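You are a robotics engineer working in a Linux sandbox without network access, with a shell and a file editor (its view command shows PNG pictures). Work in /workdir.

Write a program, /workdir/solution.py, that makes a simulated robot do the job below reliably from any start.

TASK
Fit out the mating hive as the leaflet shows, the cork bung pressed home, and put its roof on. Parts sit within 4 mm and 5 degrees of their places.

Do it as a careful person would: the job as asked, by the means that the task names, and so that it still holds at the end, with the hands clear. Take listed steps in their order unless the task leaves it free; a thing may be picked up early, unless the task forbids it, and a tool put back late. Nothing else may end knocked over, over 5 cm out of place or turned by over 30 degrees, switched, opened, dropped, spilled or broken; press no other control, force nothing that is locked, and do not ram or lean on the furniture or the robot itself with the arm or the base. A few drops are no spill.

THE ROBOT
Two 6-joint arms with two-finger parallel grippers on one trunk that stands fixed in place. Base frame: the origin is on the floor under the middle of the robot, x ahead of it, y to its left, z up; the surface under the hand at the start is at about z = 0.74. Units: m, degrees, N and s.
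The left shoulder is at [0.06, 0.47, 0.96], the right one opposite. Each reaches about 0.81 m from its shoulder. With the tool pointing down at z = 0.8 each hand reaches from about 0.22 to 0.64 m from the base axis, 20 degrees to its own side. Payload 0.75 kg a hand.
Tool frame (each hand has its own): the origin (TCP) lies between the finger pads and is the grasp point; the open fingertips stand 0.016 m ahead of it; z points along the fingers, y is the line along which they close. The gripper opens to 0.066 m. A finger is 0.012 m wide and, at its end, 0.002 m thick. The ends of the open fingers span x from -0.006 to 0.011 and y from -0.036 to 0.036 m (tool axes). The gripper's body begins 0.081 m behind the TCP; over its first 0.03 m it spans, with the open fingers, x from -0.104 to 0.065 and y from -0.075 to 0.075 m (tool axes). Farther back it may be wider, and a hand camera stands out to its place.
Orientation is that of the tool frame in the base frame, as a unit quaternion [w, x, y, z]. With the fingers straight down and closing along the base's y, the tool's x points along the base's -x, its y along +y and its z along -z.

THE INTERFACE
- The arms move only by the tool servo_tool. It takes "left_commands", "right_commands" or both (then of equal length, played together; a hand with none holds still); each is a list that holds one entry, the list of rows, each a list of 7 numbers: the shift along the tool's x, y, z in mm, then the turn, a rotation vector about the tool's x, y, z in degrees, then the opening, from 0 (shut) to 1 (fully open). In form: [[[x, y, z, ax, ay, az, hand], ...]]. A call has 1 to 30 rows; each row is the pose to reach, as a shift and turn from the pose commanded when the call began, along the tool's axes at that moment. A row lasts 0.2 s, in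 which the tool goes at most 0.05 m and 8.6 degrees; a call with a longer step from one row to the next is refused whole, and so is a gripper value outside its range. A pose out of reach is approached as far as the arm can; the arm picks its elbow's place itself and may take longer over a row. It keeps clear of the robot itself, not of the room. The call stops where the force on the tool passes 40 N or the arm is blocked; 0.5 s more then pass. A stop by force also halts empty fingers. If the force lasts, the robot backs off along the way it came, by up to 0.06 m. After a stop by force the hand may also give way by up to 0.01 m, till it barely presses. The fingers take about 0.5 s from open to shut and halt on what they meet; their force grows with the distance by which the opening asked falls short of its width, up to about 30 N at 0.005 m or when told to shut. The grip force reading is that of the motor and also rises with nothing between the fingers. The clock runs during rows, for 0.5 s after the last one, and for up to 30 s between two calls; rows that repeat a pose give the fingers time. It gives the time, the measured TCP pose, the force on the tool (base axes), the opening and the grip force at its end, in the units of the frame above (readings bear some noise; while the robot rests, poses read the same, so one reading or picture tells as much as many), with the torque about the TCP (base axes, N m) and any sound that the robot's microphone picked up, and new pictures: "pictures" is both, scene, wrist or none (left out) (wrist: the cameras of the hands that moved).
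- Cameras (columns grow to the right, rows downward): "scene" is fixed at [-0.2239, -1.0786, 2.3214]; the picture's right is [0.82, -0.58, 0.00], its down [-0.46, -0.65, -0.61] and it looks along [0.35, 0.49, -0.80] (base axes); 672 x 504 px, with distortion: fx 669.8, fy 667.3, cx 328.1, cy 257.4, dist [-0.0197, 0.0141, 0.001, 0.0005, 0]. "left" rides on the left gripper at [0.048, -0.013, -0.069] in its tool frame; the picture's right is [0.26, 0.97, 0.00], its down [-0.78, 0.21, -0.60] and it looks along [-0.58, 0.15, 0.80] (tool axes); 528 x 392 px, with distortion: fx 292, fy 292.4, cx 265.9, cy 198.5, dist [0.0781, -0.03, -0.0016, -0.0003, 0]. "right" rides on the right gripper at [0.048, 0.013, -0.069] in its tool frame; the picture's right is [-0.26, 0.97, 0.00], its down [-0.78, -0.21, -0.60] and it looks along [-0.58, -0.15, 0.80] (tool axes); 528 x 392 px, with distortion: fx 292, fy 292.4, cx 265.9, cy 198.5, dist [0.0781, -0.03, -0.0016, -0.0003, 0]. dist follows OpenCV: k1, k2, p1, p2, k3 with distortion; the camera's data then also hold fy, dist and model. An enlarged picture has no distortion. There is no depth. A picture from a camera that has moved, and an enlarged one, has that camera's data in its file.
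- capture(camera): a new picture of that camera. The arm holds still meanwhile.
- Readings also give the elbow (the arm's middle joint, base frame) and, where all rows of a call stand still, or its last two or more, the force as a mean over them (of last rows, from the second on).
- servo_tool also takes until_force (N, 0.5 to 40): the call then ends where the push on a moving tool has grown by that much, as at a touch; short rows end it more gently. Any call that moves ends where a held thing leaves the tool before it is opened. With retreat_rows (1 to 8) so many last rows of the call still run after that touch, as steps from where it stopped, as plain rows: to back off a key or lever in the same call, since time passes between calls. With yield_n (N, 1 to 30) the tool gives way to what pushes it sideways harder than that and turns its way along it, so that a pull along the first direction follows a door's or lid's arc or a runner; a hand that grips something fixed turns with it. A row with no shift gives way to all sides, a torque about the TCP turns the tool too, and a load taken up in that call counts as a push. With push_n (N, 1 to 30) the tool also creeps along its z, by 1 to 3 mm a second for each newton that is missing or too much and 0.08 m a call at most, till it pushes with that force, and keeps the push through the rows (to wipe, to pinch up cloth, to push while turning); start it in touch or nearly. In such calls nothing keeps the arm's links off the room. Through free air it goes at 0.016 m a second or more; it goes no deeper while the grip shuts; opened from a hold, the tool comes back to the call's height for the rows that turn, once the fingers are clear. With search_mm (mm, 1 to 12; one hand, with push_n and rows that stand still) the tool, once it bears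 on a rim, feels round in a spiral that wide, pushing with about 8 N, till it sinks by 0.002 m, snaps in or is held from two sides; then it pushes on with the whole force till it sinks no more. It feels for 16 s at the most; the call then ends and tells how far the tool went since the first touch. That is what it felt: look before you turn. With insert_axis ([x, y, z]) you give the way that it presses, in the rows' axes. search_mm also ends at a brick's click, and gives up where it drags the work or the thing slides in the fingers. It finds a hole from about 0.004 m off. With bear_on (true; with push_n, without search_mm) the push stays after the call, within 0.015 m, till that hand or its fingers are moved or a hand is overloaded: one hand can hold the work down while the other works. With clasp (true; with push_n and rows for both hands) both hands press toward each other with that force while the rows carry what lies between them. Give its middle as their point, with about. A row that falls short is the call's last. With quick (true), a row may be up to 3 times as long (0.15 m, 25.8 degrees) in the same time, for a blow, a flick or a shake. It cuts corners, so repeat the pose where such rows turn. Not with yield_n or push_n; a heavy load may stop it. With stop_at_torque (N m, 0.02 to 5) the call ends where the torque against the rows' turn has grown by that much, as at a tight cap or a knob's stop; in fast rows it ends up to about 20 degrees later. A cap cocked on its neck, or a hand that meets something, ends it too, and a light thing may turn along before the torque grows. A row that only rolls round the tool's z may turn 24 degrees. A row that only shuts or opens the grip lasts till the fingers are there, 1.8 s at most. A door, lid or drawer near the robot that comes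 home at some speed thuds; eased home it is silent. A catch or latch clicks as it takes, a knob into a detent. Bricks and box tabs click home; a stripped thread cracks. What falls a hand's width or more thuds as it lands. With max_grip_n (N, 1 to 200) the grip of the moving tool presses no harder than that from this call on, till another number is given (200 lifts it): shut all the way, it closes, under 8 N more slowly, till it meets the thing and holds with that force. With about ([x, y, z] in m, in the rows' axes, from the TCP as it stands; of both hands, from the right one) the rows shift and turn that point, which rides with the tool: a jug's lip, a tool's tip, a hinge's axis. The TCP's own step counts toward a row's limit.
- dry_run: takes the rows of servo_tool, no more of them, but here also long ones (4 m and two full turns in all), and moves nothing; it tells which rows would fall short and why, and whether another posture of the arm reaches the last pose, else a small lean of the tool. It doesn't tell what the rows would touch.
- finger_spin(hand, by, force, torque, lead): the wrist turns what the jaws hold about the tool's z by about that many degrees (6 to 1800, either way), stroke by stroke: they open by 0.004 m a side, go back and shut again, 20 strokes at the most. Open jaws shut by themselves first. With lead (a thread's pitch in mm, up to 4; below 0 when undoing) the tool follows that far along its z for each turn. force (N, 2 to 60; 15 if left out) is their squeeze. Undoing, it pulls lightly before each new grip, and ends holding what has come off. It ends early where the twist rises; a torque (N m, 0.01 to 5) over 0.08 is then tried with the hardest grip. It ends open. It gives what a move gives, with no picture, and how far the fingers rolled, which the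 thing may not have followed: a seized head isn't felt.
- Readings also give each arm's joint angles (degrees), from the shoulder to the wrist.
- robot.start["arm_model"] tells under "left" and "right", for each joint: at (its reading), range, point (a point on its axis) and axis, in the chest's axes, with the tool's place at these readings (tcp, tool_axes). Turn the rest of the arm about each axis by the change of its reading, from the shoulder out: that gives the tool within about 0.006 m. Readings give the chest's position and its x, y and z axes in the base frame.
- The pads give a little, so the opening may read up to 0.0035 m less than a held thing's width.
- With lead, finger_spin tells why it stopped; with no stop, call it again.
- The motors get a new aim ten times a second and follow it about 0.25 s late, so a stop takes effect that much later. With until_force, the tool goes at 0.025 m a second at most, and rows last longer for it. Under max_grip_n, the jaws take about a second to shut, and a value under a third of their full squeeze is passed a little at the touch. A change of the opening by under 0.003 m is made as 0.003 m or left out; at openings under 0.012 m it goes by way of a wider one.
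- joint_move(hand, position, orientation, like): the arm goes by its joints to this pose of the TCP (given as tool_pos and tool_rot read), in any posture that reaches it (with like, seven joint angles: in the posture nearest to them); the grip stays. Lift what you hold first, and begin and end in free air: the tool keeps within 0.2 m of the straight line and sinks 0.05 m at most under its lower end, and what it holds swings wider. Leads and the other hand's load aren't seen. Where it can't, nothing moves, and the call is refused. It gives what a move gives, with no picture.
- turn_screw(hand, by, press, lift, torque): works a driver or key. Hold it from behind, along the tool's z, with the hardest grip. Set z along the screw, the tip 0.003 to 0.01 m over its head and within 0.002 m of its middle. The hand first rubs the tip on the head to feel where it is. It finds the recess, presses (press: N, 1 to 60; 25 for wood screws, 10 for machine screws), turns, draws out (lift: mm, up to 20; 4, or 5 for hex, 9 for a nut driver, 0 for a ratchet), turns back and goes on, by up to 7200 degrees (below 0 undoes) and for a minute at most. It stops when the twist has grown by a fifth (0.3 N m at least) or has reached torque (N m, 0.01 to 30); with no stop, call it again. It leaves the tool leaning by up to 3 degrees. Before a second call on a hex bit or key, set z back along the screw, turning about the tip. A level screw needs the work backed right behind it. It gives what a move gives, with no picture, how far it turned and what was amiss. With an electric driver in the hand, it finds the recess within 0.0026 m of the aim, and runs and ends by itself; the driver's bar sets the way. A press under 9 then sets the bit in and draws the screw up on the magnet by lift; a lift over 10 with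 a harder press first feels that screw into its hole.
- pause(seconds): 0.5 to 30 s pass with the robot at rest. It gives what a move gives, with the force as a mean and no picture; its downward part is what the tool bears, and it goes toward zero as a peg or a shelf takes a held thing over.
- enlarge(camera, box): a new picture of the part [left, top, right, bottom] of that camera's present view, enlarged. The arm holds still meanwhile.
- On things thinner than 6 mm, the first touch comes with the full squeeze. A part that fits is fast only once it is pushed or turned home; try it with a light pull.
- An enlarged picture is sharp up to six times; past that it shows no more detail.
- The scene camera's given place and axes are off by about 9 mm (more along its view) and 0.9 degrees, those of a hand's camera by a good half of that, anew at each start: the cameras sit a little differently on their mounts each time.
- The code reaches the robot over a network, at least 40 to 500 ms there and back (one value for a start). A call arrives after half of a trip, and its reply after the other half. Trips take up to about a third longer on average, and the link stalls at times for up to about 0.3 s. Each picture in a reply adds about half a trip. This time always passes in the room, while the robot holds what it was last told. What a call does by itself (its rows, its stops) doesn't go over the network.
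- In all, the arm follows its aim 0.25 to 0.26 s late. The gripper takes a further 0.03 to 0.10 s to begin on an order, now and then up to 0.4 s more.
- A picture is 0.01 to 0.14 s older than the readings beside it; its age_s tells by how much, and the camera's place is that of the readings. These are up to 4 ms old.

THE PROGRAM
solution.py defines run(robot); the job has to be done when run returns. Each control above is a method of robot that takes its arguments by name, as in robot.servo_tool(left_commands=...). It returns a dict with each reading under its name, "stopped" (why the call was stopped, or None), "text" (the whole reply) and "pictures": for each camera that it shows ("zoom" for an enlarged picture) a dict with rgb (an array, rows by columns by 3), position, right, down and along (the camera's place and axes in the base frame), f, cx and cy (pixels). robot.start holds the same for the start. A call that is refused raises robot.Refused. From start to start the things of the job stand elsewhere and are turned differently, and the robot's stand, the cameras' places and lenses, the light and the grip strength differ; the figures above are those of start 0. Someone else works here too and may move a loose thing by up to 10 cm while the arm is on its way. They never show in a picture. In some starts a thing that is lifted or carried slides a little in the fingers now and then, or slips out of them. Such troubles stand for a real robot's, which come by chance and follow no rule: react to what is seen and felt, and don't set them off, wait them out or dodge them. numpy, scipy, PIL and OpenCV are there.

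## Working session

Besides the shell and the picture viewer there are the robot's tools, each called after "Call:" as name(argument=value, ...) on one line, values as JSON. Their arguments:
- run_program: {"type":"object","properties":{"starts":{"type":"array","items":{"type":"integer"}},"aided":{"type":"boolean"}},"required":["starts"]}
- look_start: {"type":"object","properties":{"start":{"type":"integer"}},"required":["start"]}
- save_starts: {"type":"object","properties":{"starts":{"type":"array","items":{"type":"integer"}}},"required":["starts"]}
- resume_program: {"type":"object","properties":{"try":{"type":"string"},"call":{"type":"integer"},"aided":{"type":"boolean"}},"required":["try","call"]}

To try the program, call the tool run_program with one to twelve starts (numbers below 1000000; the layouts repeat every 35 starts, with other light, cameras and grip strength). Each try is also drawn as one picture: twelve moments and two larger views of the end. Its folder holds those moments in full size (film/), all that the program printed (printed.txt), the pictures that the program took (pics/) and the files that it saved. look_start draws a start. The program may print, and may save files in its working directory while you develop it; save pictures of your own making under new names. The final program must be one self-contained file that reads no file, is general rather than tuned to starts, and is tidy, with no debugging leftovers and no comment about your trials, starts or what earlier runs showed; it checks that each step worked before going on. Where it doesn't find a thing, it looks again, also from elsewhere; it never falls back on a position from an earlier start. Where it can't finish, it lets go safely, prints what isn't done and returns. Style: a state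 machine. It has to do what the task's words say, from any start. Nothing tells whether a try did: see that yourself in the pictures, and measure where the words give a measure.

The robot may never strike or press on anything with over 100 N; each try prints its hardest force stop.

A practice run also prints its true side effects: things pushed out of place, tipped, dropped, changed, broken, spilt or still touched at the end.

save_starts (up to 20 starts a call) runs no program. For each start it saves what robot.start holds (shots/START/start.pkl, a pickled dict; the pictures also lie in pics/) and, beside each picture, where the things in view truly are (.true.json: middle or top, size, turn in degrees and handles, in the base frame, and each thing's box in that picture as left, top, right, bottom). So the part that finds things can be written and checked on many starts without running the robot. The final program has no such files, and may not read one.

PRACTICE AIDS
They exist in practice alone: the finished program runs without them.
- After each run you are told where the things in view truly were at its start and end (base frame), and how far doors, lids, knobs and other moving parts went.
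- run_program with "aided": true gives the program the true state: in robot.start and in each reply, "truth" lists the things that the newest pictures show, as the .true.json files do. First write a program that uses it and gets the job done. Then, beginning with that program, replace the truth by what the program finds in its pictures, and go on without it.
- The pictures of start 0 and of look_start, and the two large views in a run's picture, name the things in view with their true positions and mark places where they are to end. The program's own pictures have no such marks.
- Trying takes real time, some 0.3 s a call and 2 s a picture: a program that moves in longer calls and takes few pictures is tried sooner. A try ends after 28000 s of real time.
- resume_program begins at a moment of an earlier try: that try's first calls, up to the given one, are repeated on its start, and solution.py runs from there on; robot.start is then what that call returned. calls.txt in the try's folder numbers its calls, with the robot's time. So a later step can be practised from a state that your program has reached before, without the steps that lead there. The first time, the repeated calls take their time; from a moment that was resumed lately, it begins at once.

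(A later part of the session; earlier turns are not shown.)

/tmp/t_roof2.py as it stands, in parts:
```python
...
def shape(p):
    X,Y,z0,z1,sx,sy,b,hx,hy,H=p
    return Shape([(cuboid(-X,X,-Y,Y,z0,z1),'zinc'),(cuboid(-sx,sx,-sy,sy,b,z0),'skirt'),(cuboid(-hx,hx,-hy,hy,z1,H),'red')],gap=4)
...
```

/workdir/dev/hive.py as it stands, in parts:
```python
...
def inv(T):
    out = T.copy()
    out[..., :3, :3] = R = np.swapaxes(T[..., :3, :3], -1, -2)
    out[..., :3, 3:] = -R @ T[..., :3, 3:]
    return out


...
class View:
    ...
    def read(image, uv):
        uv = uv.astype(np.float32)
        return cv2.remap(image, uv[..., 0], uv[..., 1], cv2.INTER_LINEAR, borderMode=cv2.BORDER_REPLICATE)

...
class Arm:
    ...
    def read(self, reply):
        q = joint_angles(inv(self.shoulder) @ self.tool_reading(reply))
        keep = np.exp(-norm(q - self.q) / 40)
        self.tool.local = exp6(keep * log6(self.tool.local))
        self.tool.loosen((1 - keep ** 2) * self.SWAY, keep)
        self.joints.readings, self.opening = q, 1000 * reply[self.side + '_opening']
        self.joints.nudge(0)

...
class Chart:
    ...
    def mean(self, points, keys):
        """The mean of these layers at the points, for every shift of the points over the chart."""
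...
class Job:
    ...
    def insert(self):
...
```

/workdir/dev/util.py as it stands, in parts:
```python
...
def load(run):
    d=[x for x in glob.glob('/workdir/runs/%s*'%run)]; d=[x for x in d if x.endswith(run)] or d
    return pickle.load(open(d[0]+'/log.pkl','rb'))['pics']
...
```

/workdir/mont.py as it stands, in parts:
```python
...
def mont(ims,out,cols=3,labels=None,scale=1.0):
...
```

View /workdir/pics/in_a.png

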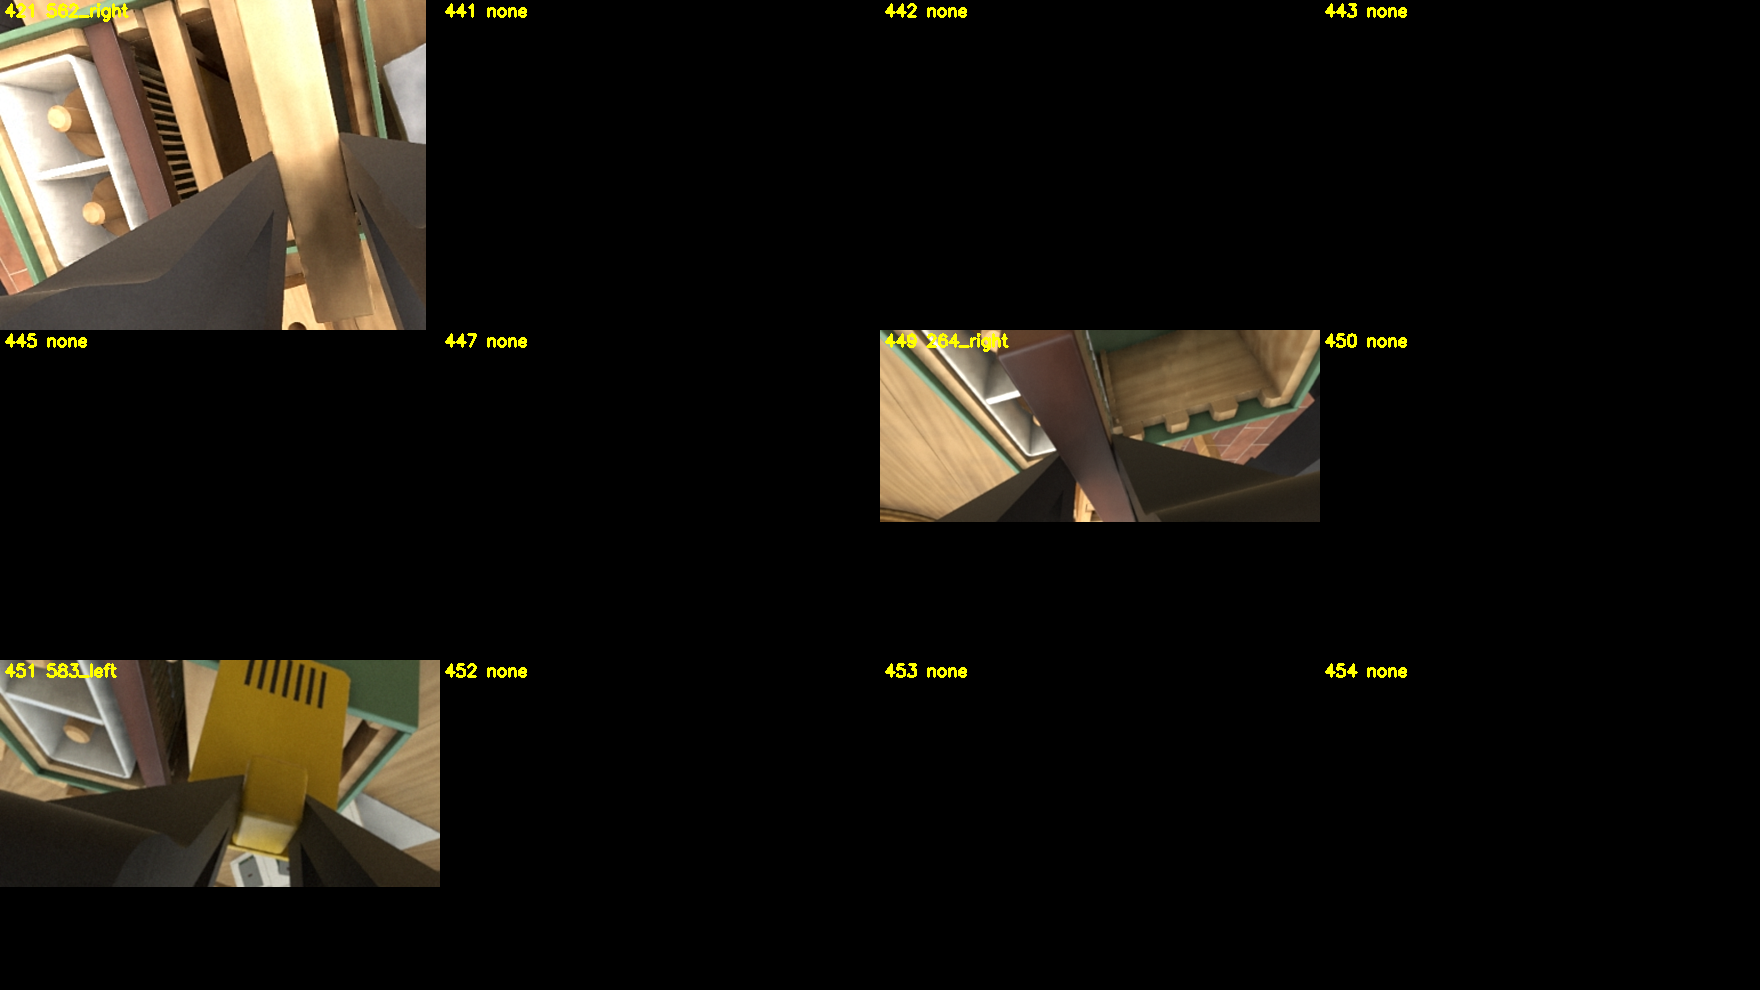

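View /workdir/pics/in_b.png

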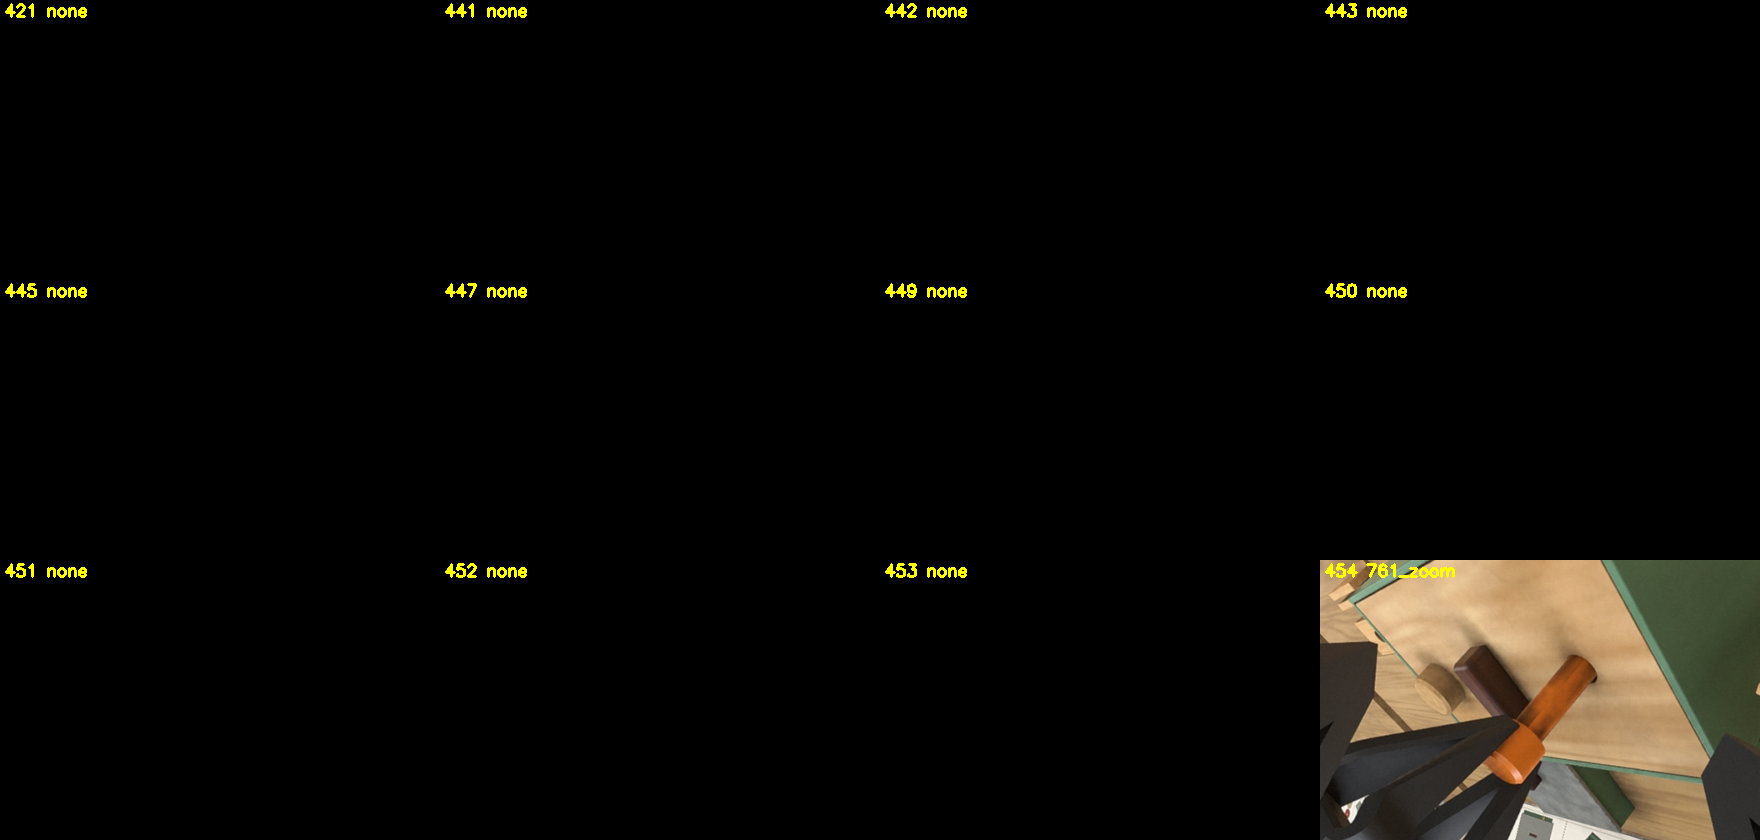

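```bash
cd /workdir; cat > dev/inside.py <<'E'
import re, sys, glob, json, numpy as np, cv2
sys.path.insert(0,'/workdir'); from mont import mont
run, ends = sys.argv[1], sys.argv[2]
MOUNT={'left':((48,-13,-69),np.array([[.26,.97,0],[-.78,.21,-.6],[-.58,.15,.8]]).T),'right':((48,13,-69),np.array([[-.26,.97,0],[-.78,-.21,-.6],[-.58,-.15,.8]]).T)}
out={'a':[],'b':[]}
for line in open(ends):
    start, rest = line.split(':',1)
    n,p,a = re.findall(r'([a-z ]+) middle (\[[^]]*\]), turned (-?[\d.]+)', rest)[0]
    c,s=np.cos(np.radians(float(a))),np.sin(np.radians(float(a))); R=np.array([[c,-s,0],[s,c,0],[0,0,1]]); o=1000*np.array(eval(p))*(1,1,0)+R@(0,15,0)+(0,0,740)
    fs=[f for f in sorted(glob.glob(f'runs/{run}_start{start}/pics/*.json'), key=lambda f:int(f.split('/')[-1].split('_')[0])) if 'scene' not in f]
    pinch=[];cam=[]
    for f in fs:
        j=json.load(open(f)); m,A=MOUNT['left' if 'left' in f else 'right']; Rt=np.c_[j['right'],j['down'],j['along']]@np.linalg.inv(A)
        cam.append((1000*np.array(j['position'])-o)@R); pinch.append(cam[-1]+(Rt@(np.array((2.8,0,12))-m))@R)
    pinch=np.array(pinch); cam=np.array(cam)
    cage=np.flatnonzero((np.hypot(pinch[:,0]+62,pinch[:,1])<32)&(pinch[:,2]>160)&(pinch[:,2]<205))
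    k=cage[-1] if len(cage) else None
    frame=np.flatnonzero((abs(pinch[:,0]+79)<22)&(abs(pinch[:,1])<45)&(pinch[:,2]>145)&(pinch[:,2]<180)&(np.arange(len(fs))<(k or 999)-22))
    for key,i in (('b',k),('a',frame[-1] if len(frame) else None)):
        for d in (0,1):
            out[key].append((cv2.resize(cv2.imread(fs[i+d][:-4]+'png'),(330,245),interpolation=cv2.INTER_AREA),start+' '+fs[i+d].split('/')[-1][:-5]) if i is not None else (np.zeros((50,200,3),np.uint8),start+' none'))
for k,L in out.items(): mont([i for i,_ in L],f'pics/in_{k}.png',6,[n for _,n in L])
E
python3 dev/inside.py 031 /tmp/end031.txt
```

```text
(no output)
```

View /workdir/pics/in_a.png

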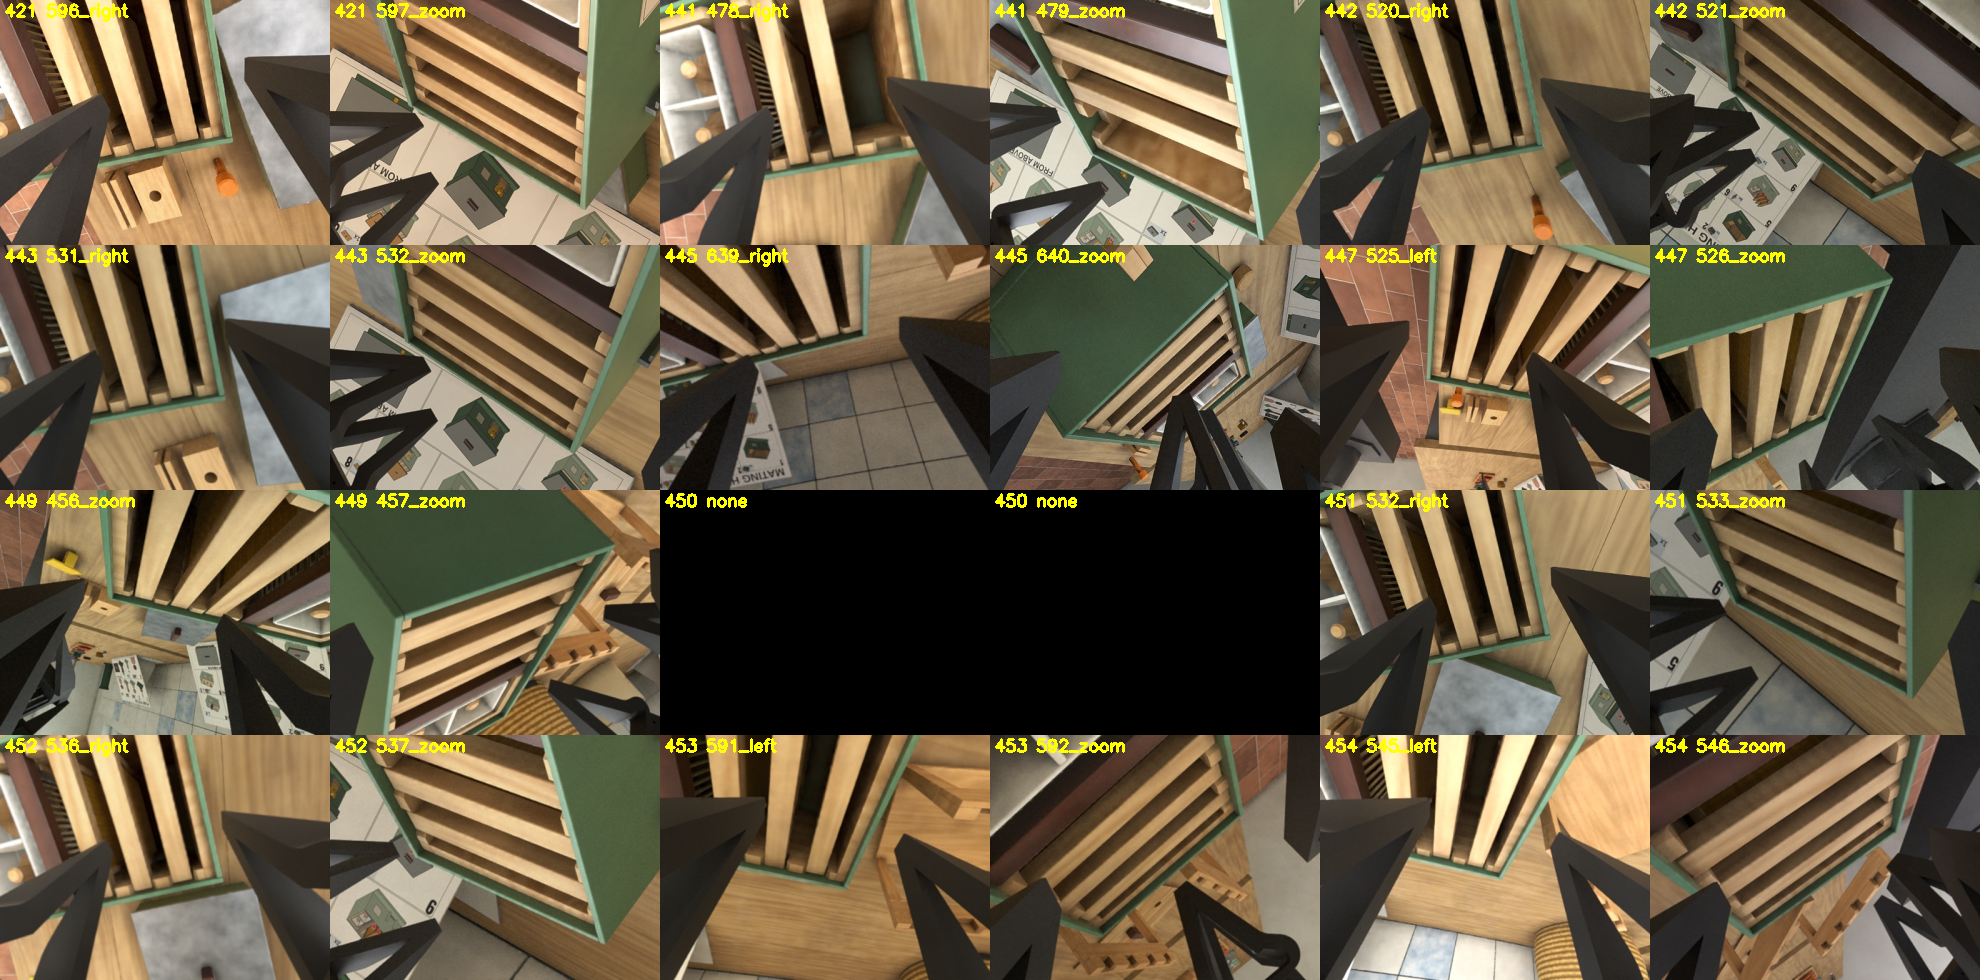

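View /workdir/pics/in_b.png

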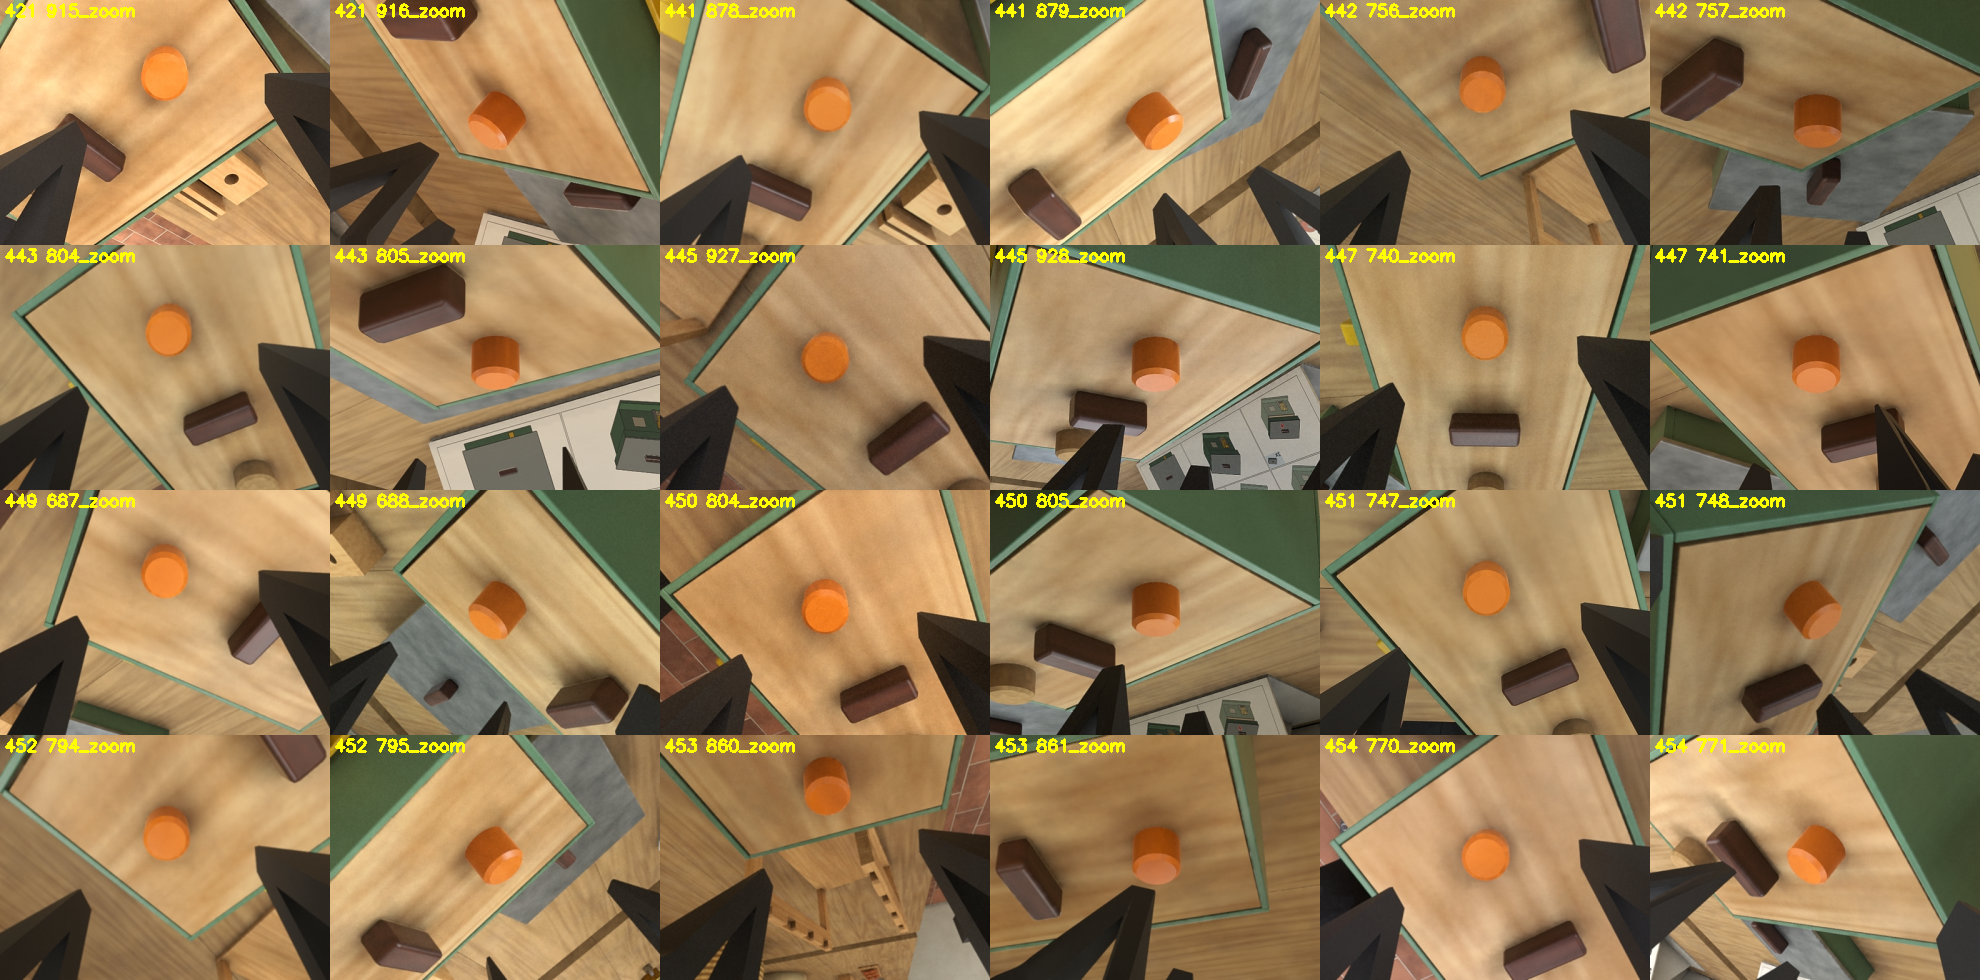

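```bash
cd /workdir; cat > dev/inside2.py <<'E'
import re, sys, glob, json, numpy as np, cv2
sys.path.insert(0,'/workdir'); from mont import mont
MOUNT={'left':((48,-13,-69),np.array([[.26,.97,0],[-.78,.21,-.6],[-.58,.15,.8]]).T),'right':((48,13,-69),np.array([[-.26,.97,0],[-.78,-.21,-.6],[-.58,-.15,.8]]).T)}
L=[];F=[]
tile=lambda f,start:(cv2.resize(cv2.imread(f[:-4]+'png'),(330,245),interpolation=cv2.INTER_AREA),start+' '+f.split('/')[-1][:-5])
for line in open('/tmp/end031.txt'):
    start, rest = line.split(':',1)
    n,p,a = re.findall(r'([a-z ]+) middle (\[[^]]*\]), turned (-?[\d.]+)', rest)[0]
    c,s=np.cos(np.radians(float(a))),np.sin(np.radians(float(a))); R=np.array([[c,-s,0],[s,c,0],[0,0,1]]); o=1000*np.array(eval(p))*(1,1,0)+R@(0,15,0)+(0,0,740)
    al=sorted(glob.glob(f'runs/031_start{start}/pics/*.json'), key=lambda f:int(f.split('/')[-1].split('_')[0]))
    fs=[f for f in al if 'scene' not in f]; print(start,'scene pics',[f.split('/')[-1][:3] for f in al if 'scene' in f])
    pinch=[];steep=[]
    for f in fs:
        j=json.load(open(f)); m,A=MOUNT['left' if 'left' in f else 'right']; Rt=np.c_[j['right'],j['down'],j['along']]@np.linalg.inv(A)
        pinch.append((1000*np.array(j['position'])-o+Rt@(np.array((2.8,0,12))-m))@R); steep.append(-j['along'][2])
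    pinch=np.array(pinch)
    cork=np.flatnonzero((np.hypot(pinch[:,0]-67.5,pinch[:,1])<32)&(pinch[:,2]>160)&(pinch[:,2]<205))
    if 'cork' not in rest: L+=[tile(fs[cork[-1]+d],start) for d in (0,1)]
    # the first picture from above, with white walls round two wooden spots, after the second float: judged by white share
    best=[]
    for i,f in enumerate(fs):
        if steep[i]>0.6 and 130<pinch[i,2]<190 and i<len(fs)*0.45:
            h=cv2.cvtColor(cv2.imread(f[:-4]+'png'),cv2.COLOR_BGR2HSV).astype(int); H,W=h.shape[:2]; h=h[H//4:3*H//4,W//4:3*W//4]
            if ((h[...,1]<65)&(h[...,2]>85)).mean()>0.25: best.append(i)
    F.append(tile(fs[best[-1]],start) if best else (np.zeros((50,200,3),np.uint8),start+' none'))
    if start in('441','450'):
        hi=[i for i in range(len(fs)) if steep[i]>0.6 and 140<pinch[i,2]<185 and 0.5<i/len(fs)<0.8]; print([fs[i].split('/')[-1][:-5] for i in hi])
mont([i for i,_ in L+F],'pics/in_b.png',6,[n for _,n in L+F])
E
python3 dev/inside2.py
```

```text
421 scene pics ['000']
441 scene pics ['000']
['478_right', '484_left', '557_right', '658_zoom', '677_right', '693_right', '697_zoom', '714_right']
442 scene pics ['000']
443 scene pics ['000']
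445 scene pics ['000']
447 scene pics ['000']
449 scene pics ['000']
450 scene pics ['000']Traceback (most recent call last):
  File "/workdir/dev/inside2.py", line 18, in <module>
    if 'cork' not in rest: L+=[tile(fs[cork[-1]+d],start) for d in (0,1)]
                                       ~~~~^^^^
IndexError: index -1 is out of bounds for axis 0 with size 0
```

View /workdir/pics/in_b.png

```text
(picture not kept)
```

```bash
cd /workdir; python3 - <<'E'
s=open('dev/inside2.py').read()
s=s.replace("pinch[:,1])<32)&(pinch[:,2]>160)&(pinch[:,2]<205))","pinch[:,1])<45)&(pinch[:,2]>160)&(pinch[:,2]<215)&(np.arange(len(fs))>0.8*len(fs)))")
s=s.replace("    if 'cork' not in rest: L+=[tile(fs[cork[-1]+d],start) for d in (0,1)]",
"""    if not len(cork): cork=[[k for k in range(len(fs)-1) if np.array_equal(1,1) and 160<pinch[k,2]<205 and 'zoom' in fs[k] and 'zoom' in fs[k+1] and k<len(fs)-26][-1]]; print('guess',fs[cork[0]])
    if 'cork' not in rest: L+=[tile(fs[cork[-1]+d],start) for d in (0,1)]""")
s=s.replace("pics/in_b.png","pics/in_d.png")
open('dev/inside2.py','w').write(s)
E
python3 dev/inside2.py | grep -v 'scene pics'
```

```text
['478_right', '484_left', '557_right', '658_zoom', '677_right', '693_right', '697_zoom', '714_right']
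guess runs/031_start447/pics/568_zoom.json
guess runs/031_start450/pics/755_zoom.json
['462_right', '467_left', '628_zoom', '677_right', '689_right']
```

View /workdir/pics/in_d.png

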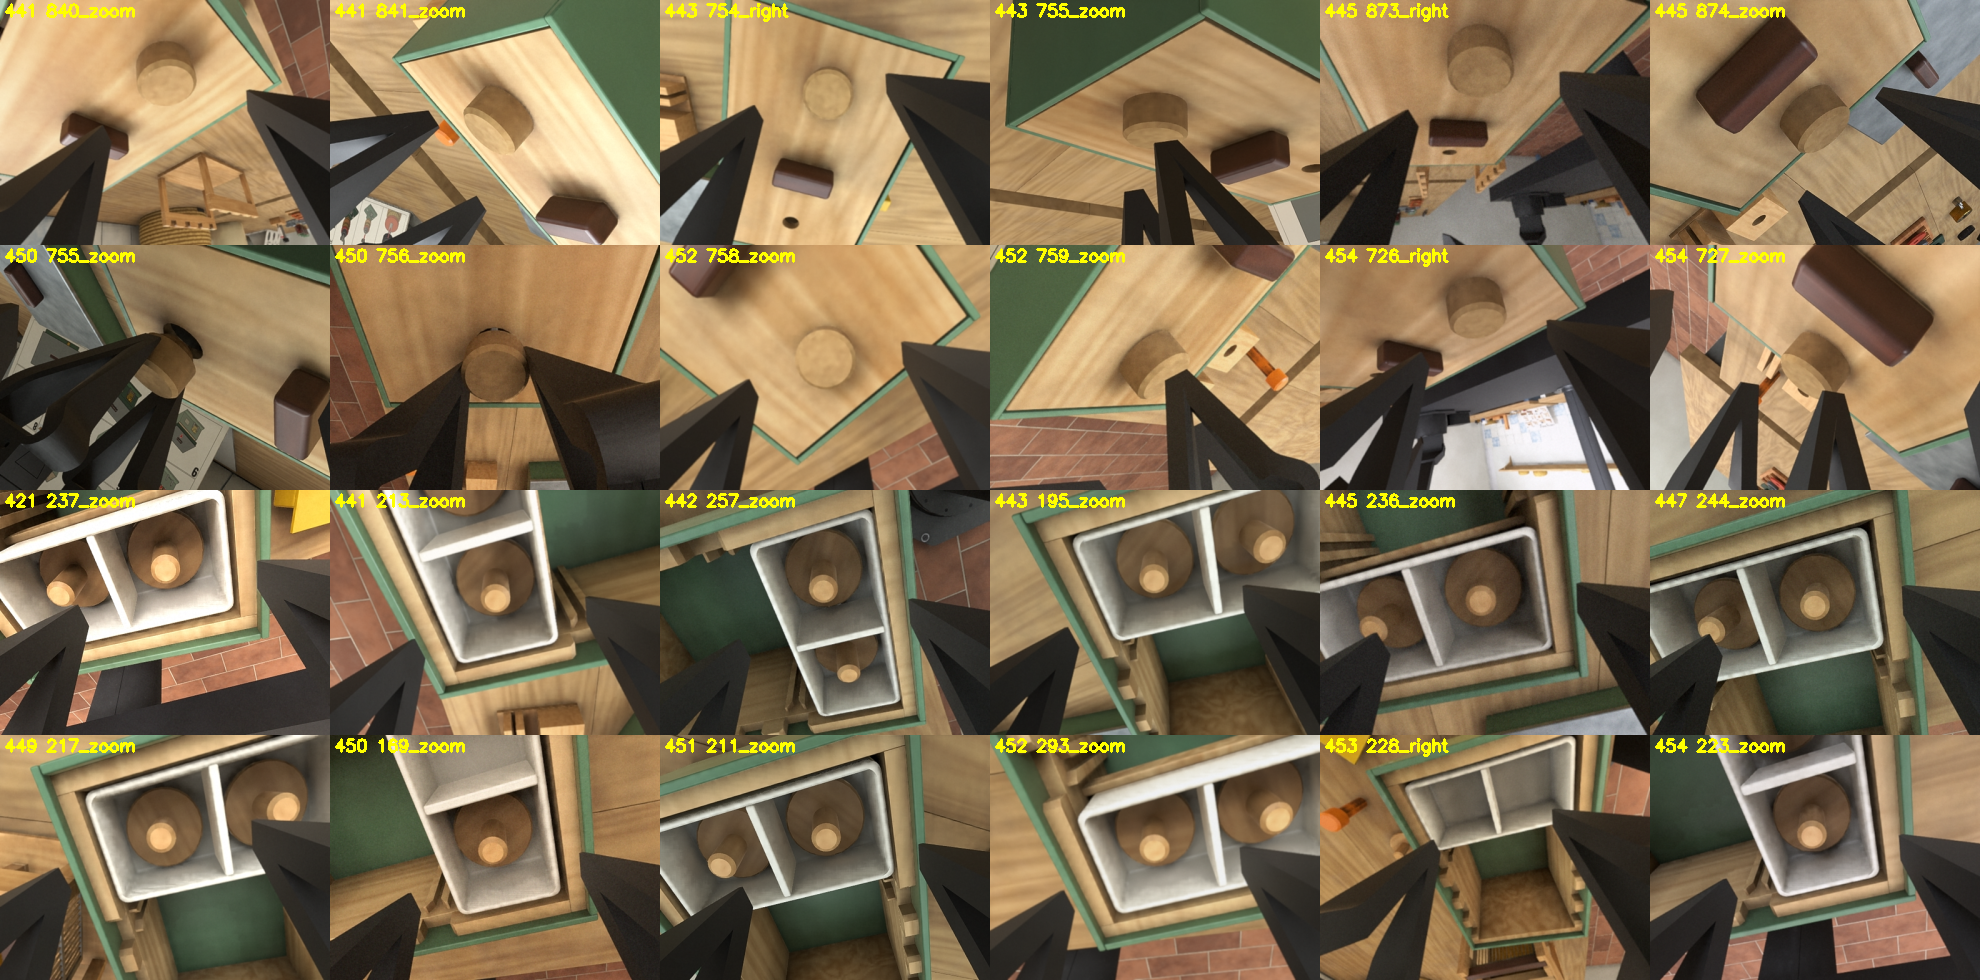

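```bash
cd /workdir; python3 - <<'E'
import glob,sys,cv2; sys.path.insert(0,'.'); from mont import mont
def L(s): return sorted(glob.glob(f'runs/031_start{s}/pics/*.png'),key=lambda f:int(f.split('/')[-1].split('_')[0]))
num=lambda f:int(f.split('/')[-1].split('_')[0])
def rng(s,a,b,step=1): return [f for f in L(s) if a<=num(f)<=b][::step]
fs=rng(441,557,559)[:2]+rng(450,757,772)[:4]+rng(450,205,250)[-8:]+rng(450,520,600,2)[-10:]+rng(453,255,345,2)[-12:]
mont([cv2.resize(cv2.imread(f),(300,222),interpolation=cv2.INTER_AREA) for f in fs],'pics/in_e.png',6,[f.split('start')[1][:3]+' '+f.split('/')[-1][:-4] for f in fs])
E
```

```text
(no output)
```

View /workdir/pics/in_e.png

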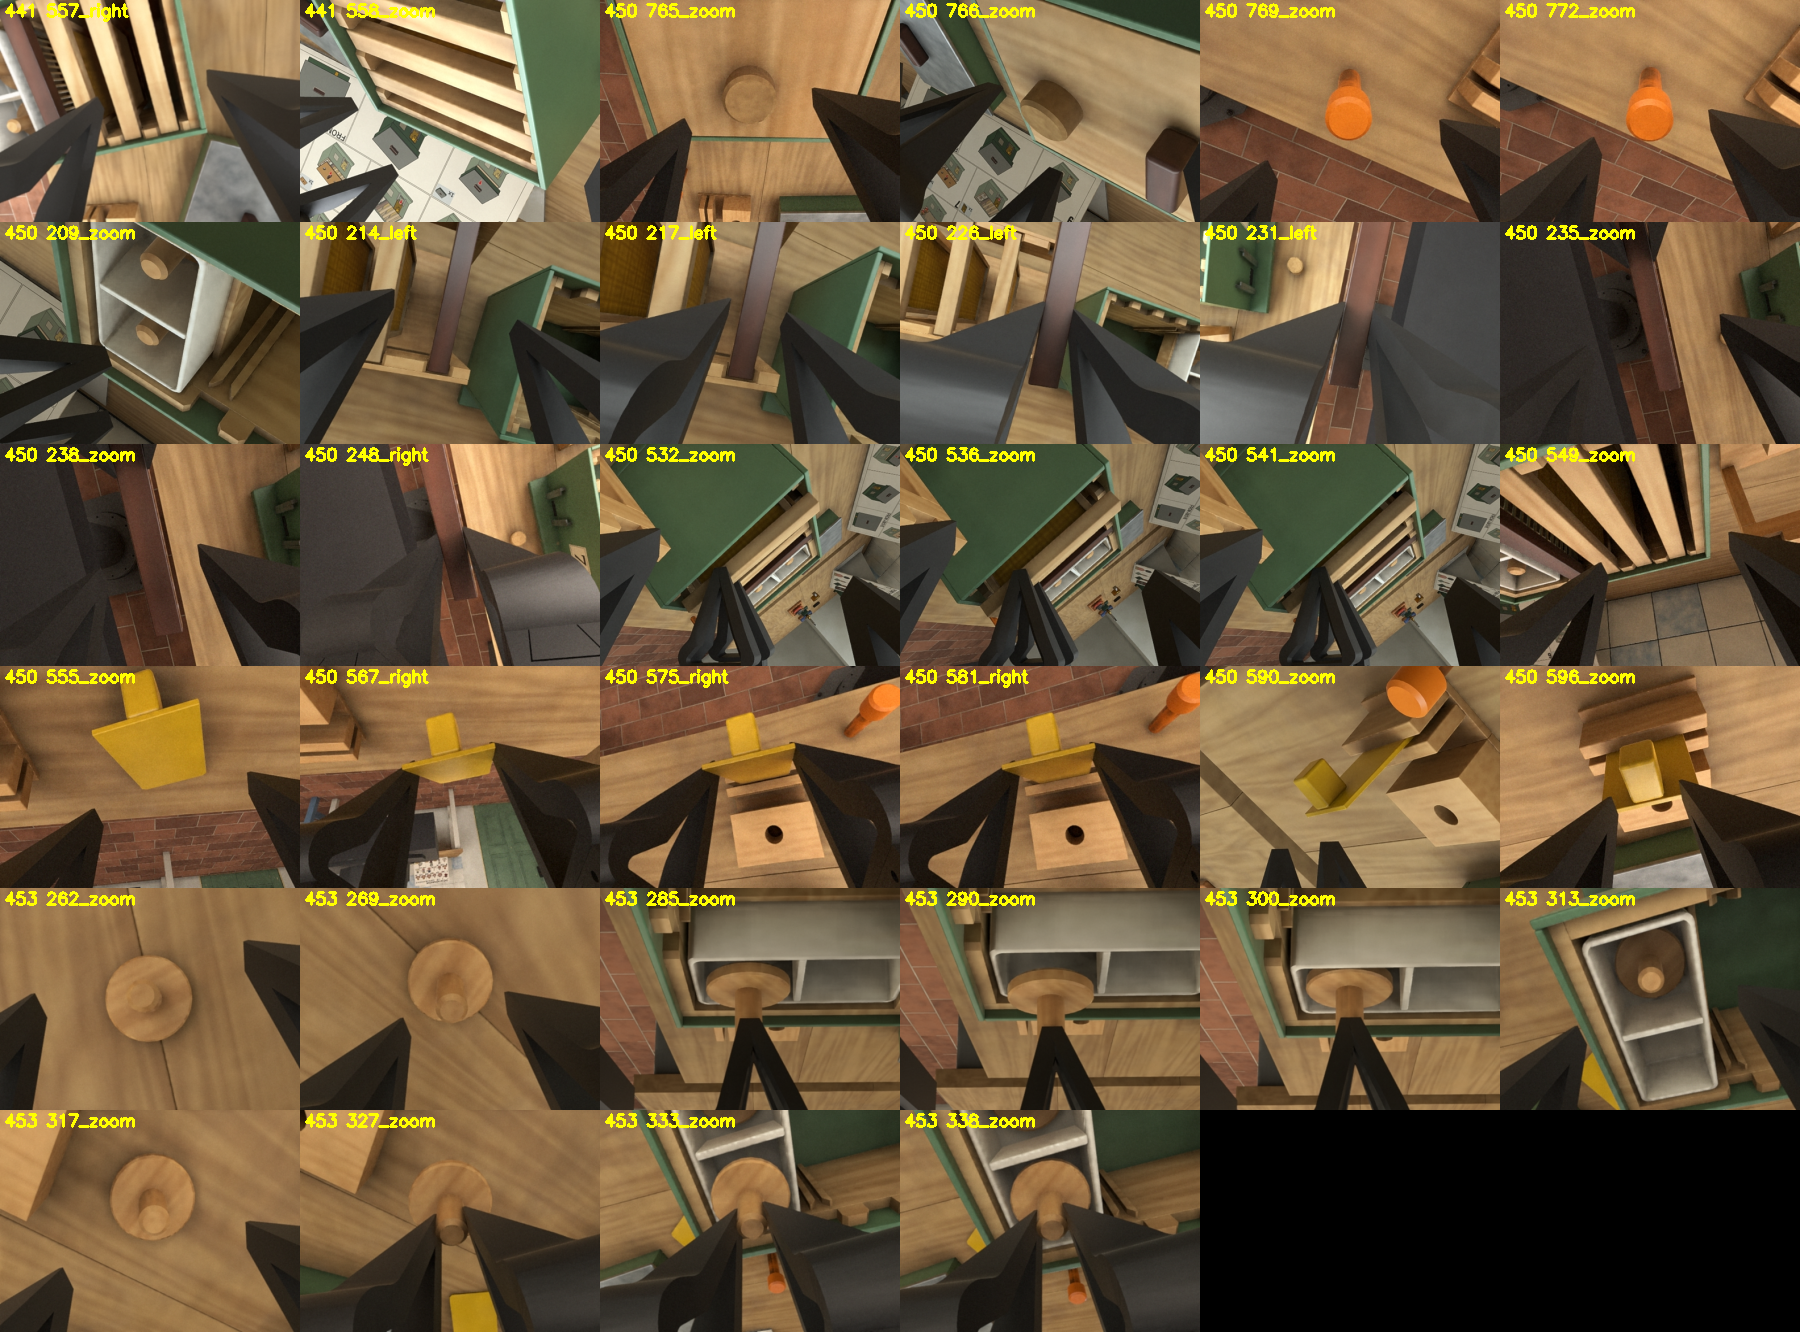

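```bash
cd /workdir; python3 - <<'E'
import glob,sys,cv2; sys.path.insert(0,'.'); from mont import mont
def L(s): return sorted(glob.glob(f'runs/031_start{s}/pics/*.png'),key=lambda f:int(f.split('/')[-1].split('_')[0]))
num=lambda f:int(f.split('/')[-1].split('_')[0])
fs=[f for f in L(453) if 345<=num(f)<=356][:2]+L(421)[20::6][:38]+L(445)[20::6][:40]
mont([cv2.resize(cv2.imread(f),(196,146),interpolation=cv2.INTER_AREA) for f in fs],'pics/in_e.png',10,[f.split('start')[1][:3]+' '+str(num(f)) for f in fs])
E
cmp solution.py runs/031_start421/solution.py && echo "solution.py is the file that was run"; cat runs/031_*/printed.txt | sort | uniq -c; head -20 solution.py
```

```text
solution.py is the file that was run
     12 The hive is fitted out and roofed.
"""Fit out the mating hive.

Every part is a small solid model that is found, and then followed, by matching its edges in the
pictures. One Kalman filter holds the poses of the parts together with the errors of the arms and
cameras. A state machine takes the leaflet's steps in order and looks at the result of each.
Lengths are in millimetres and angles in degrees, except in twists (exp6, log6), which use radians.
"""
from collections import Counter, namedtuple
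from contextlib import suppress
from functools import lru_cache

import cv2
import numpy as np
from scipy.spatial import ConvexHull, cKDTree
from scipy.spatial.transform import Rotation

BENCH = 740.0
EYE4 = np.eye(4)
norm = np.linalg.norm
```

View /workdir/pics/in_e.png

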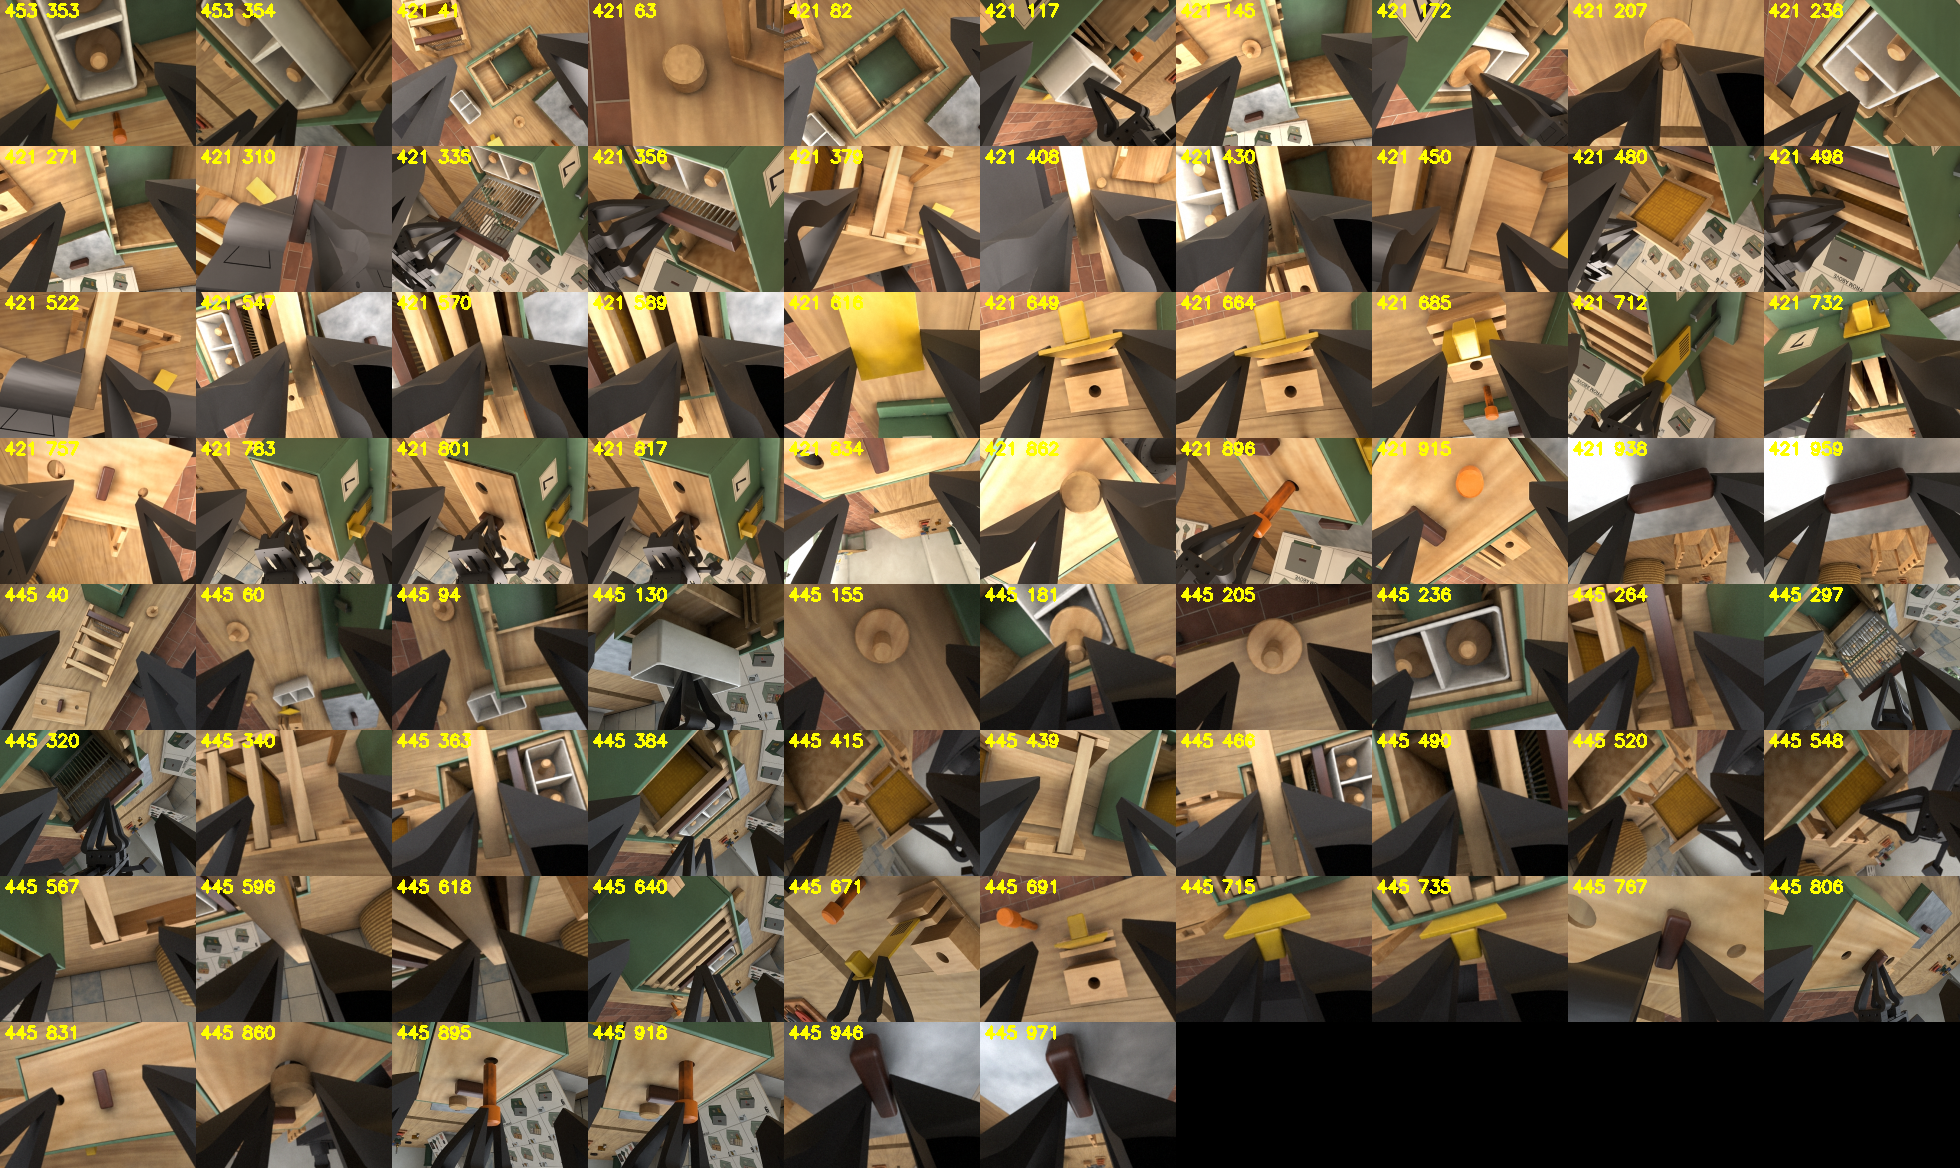

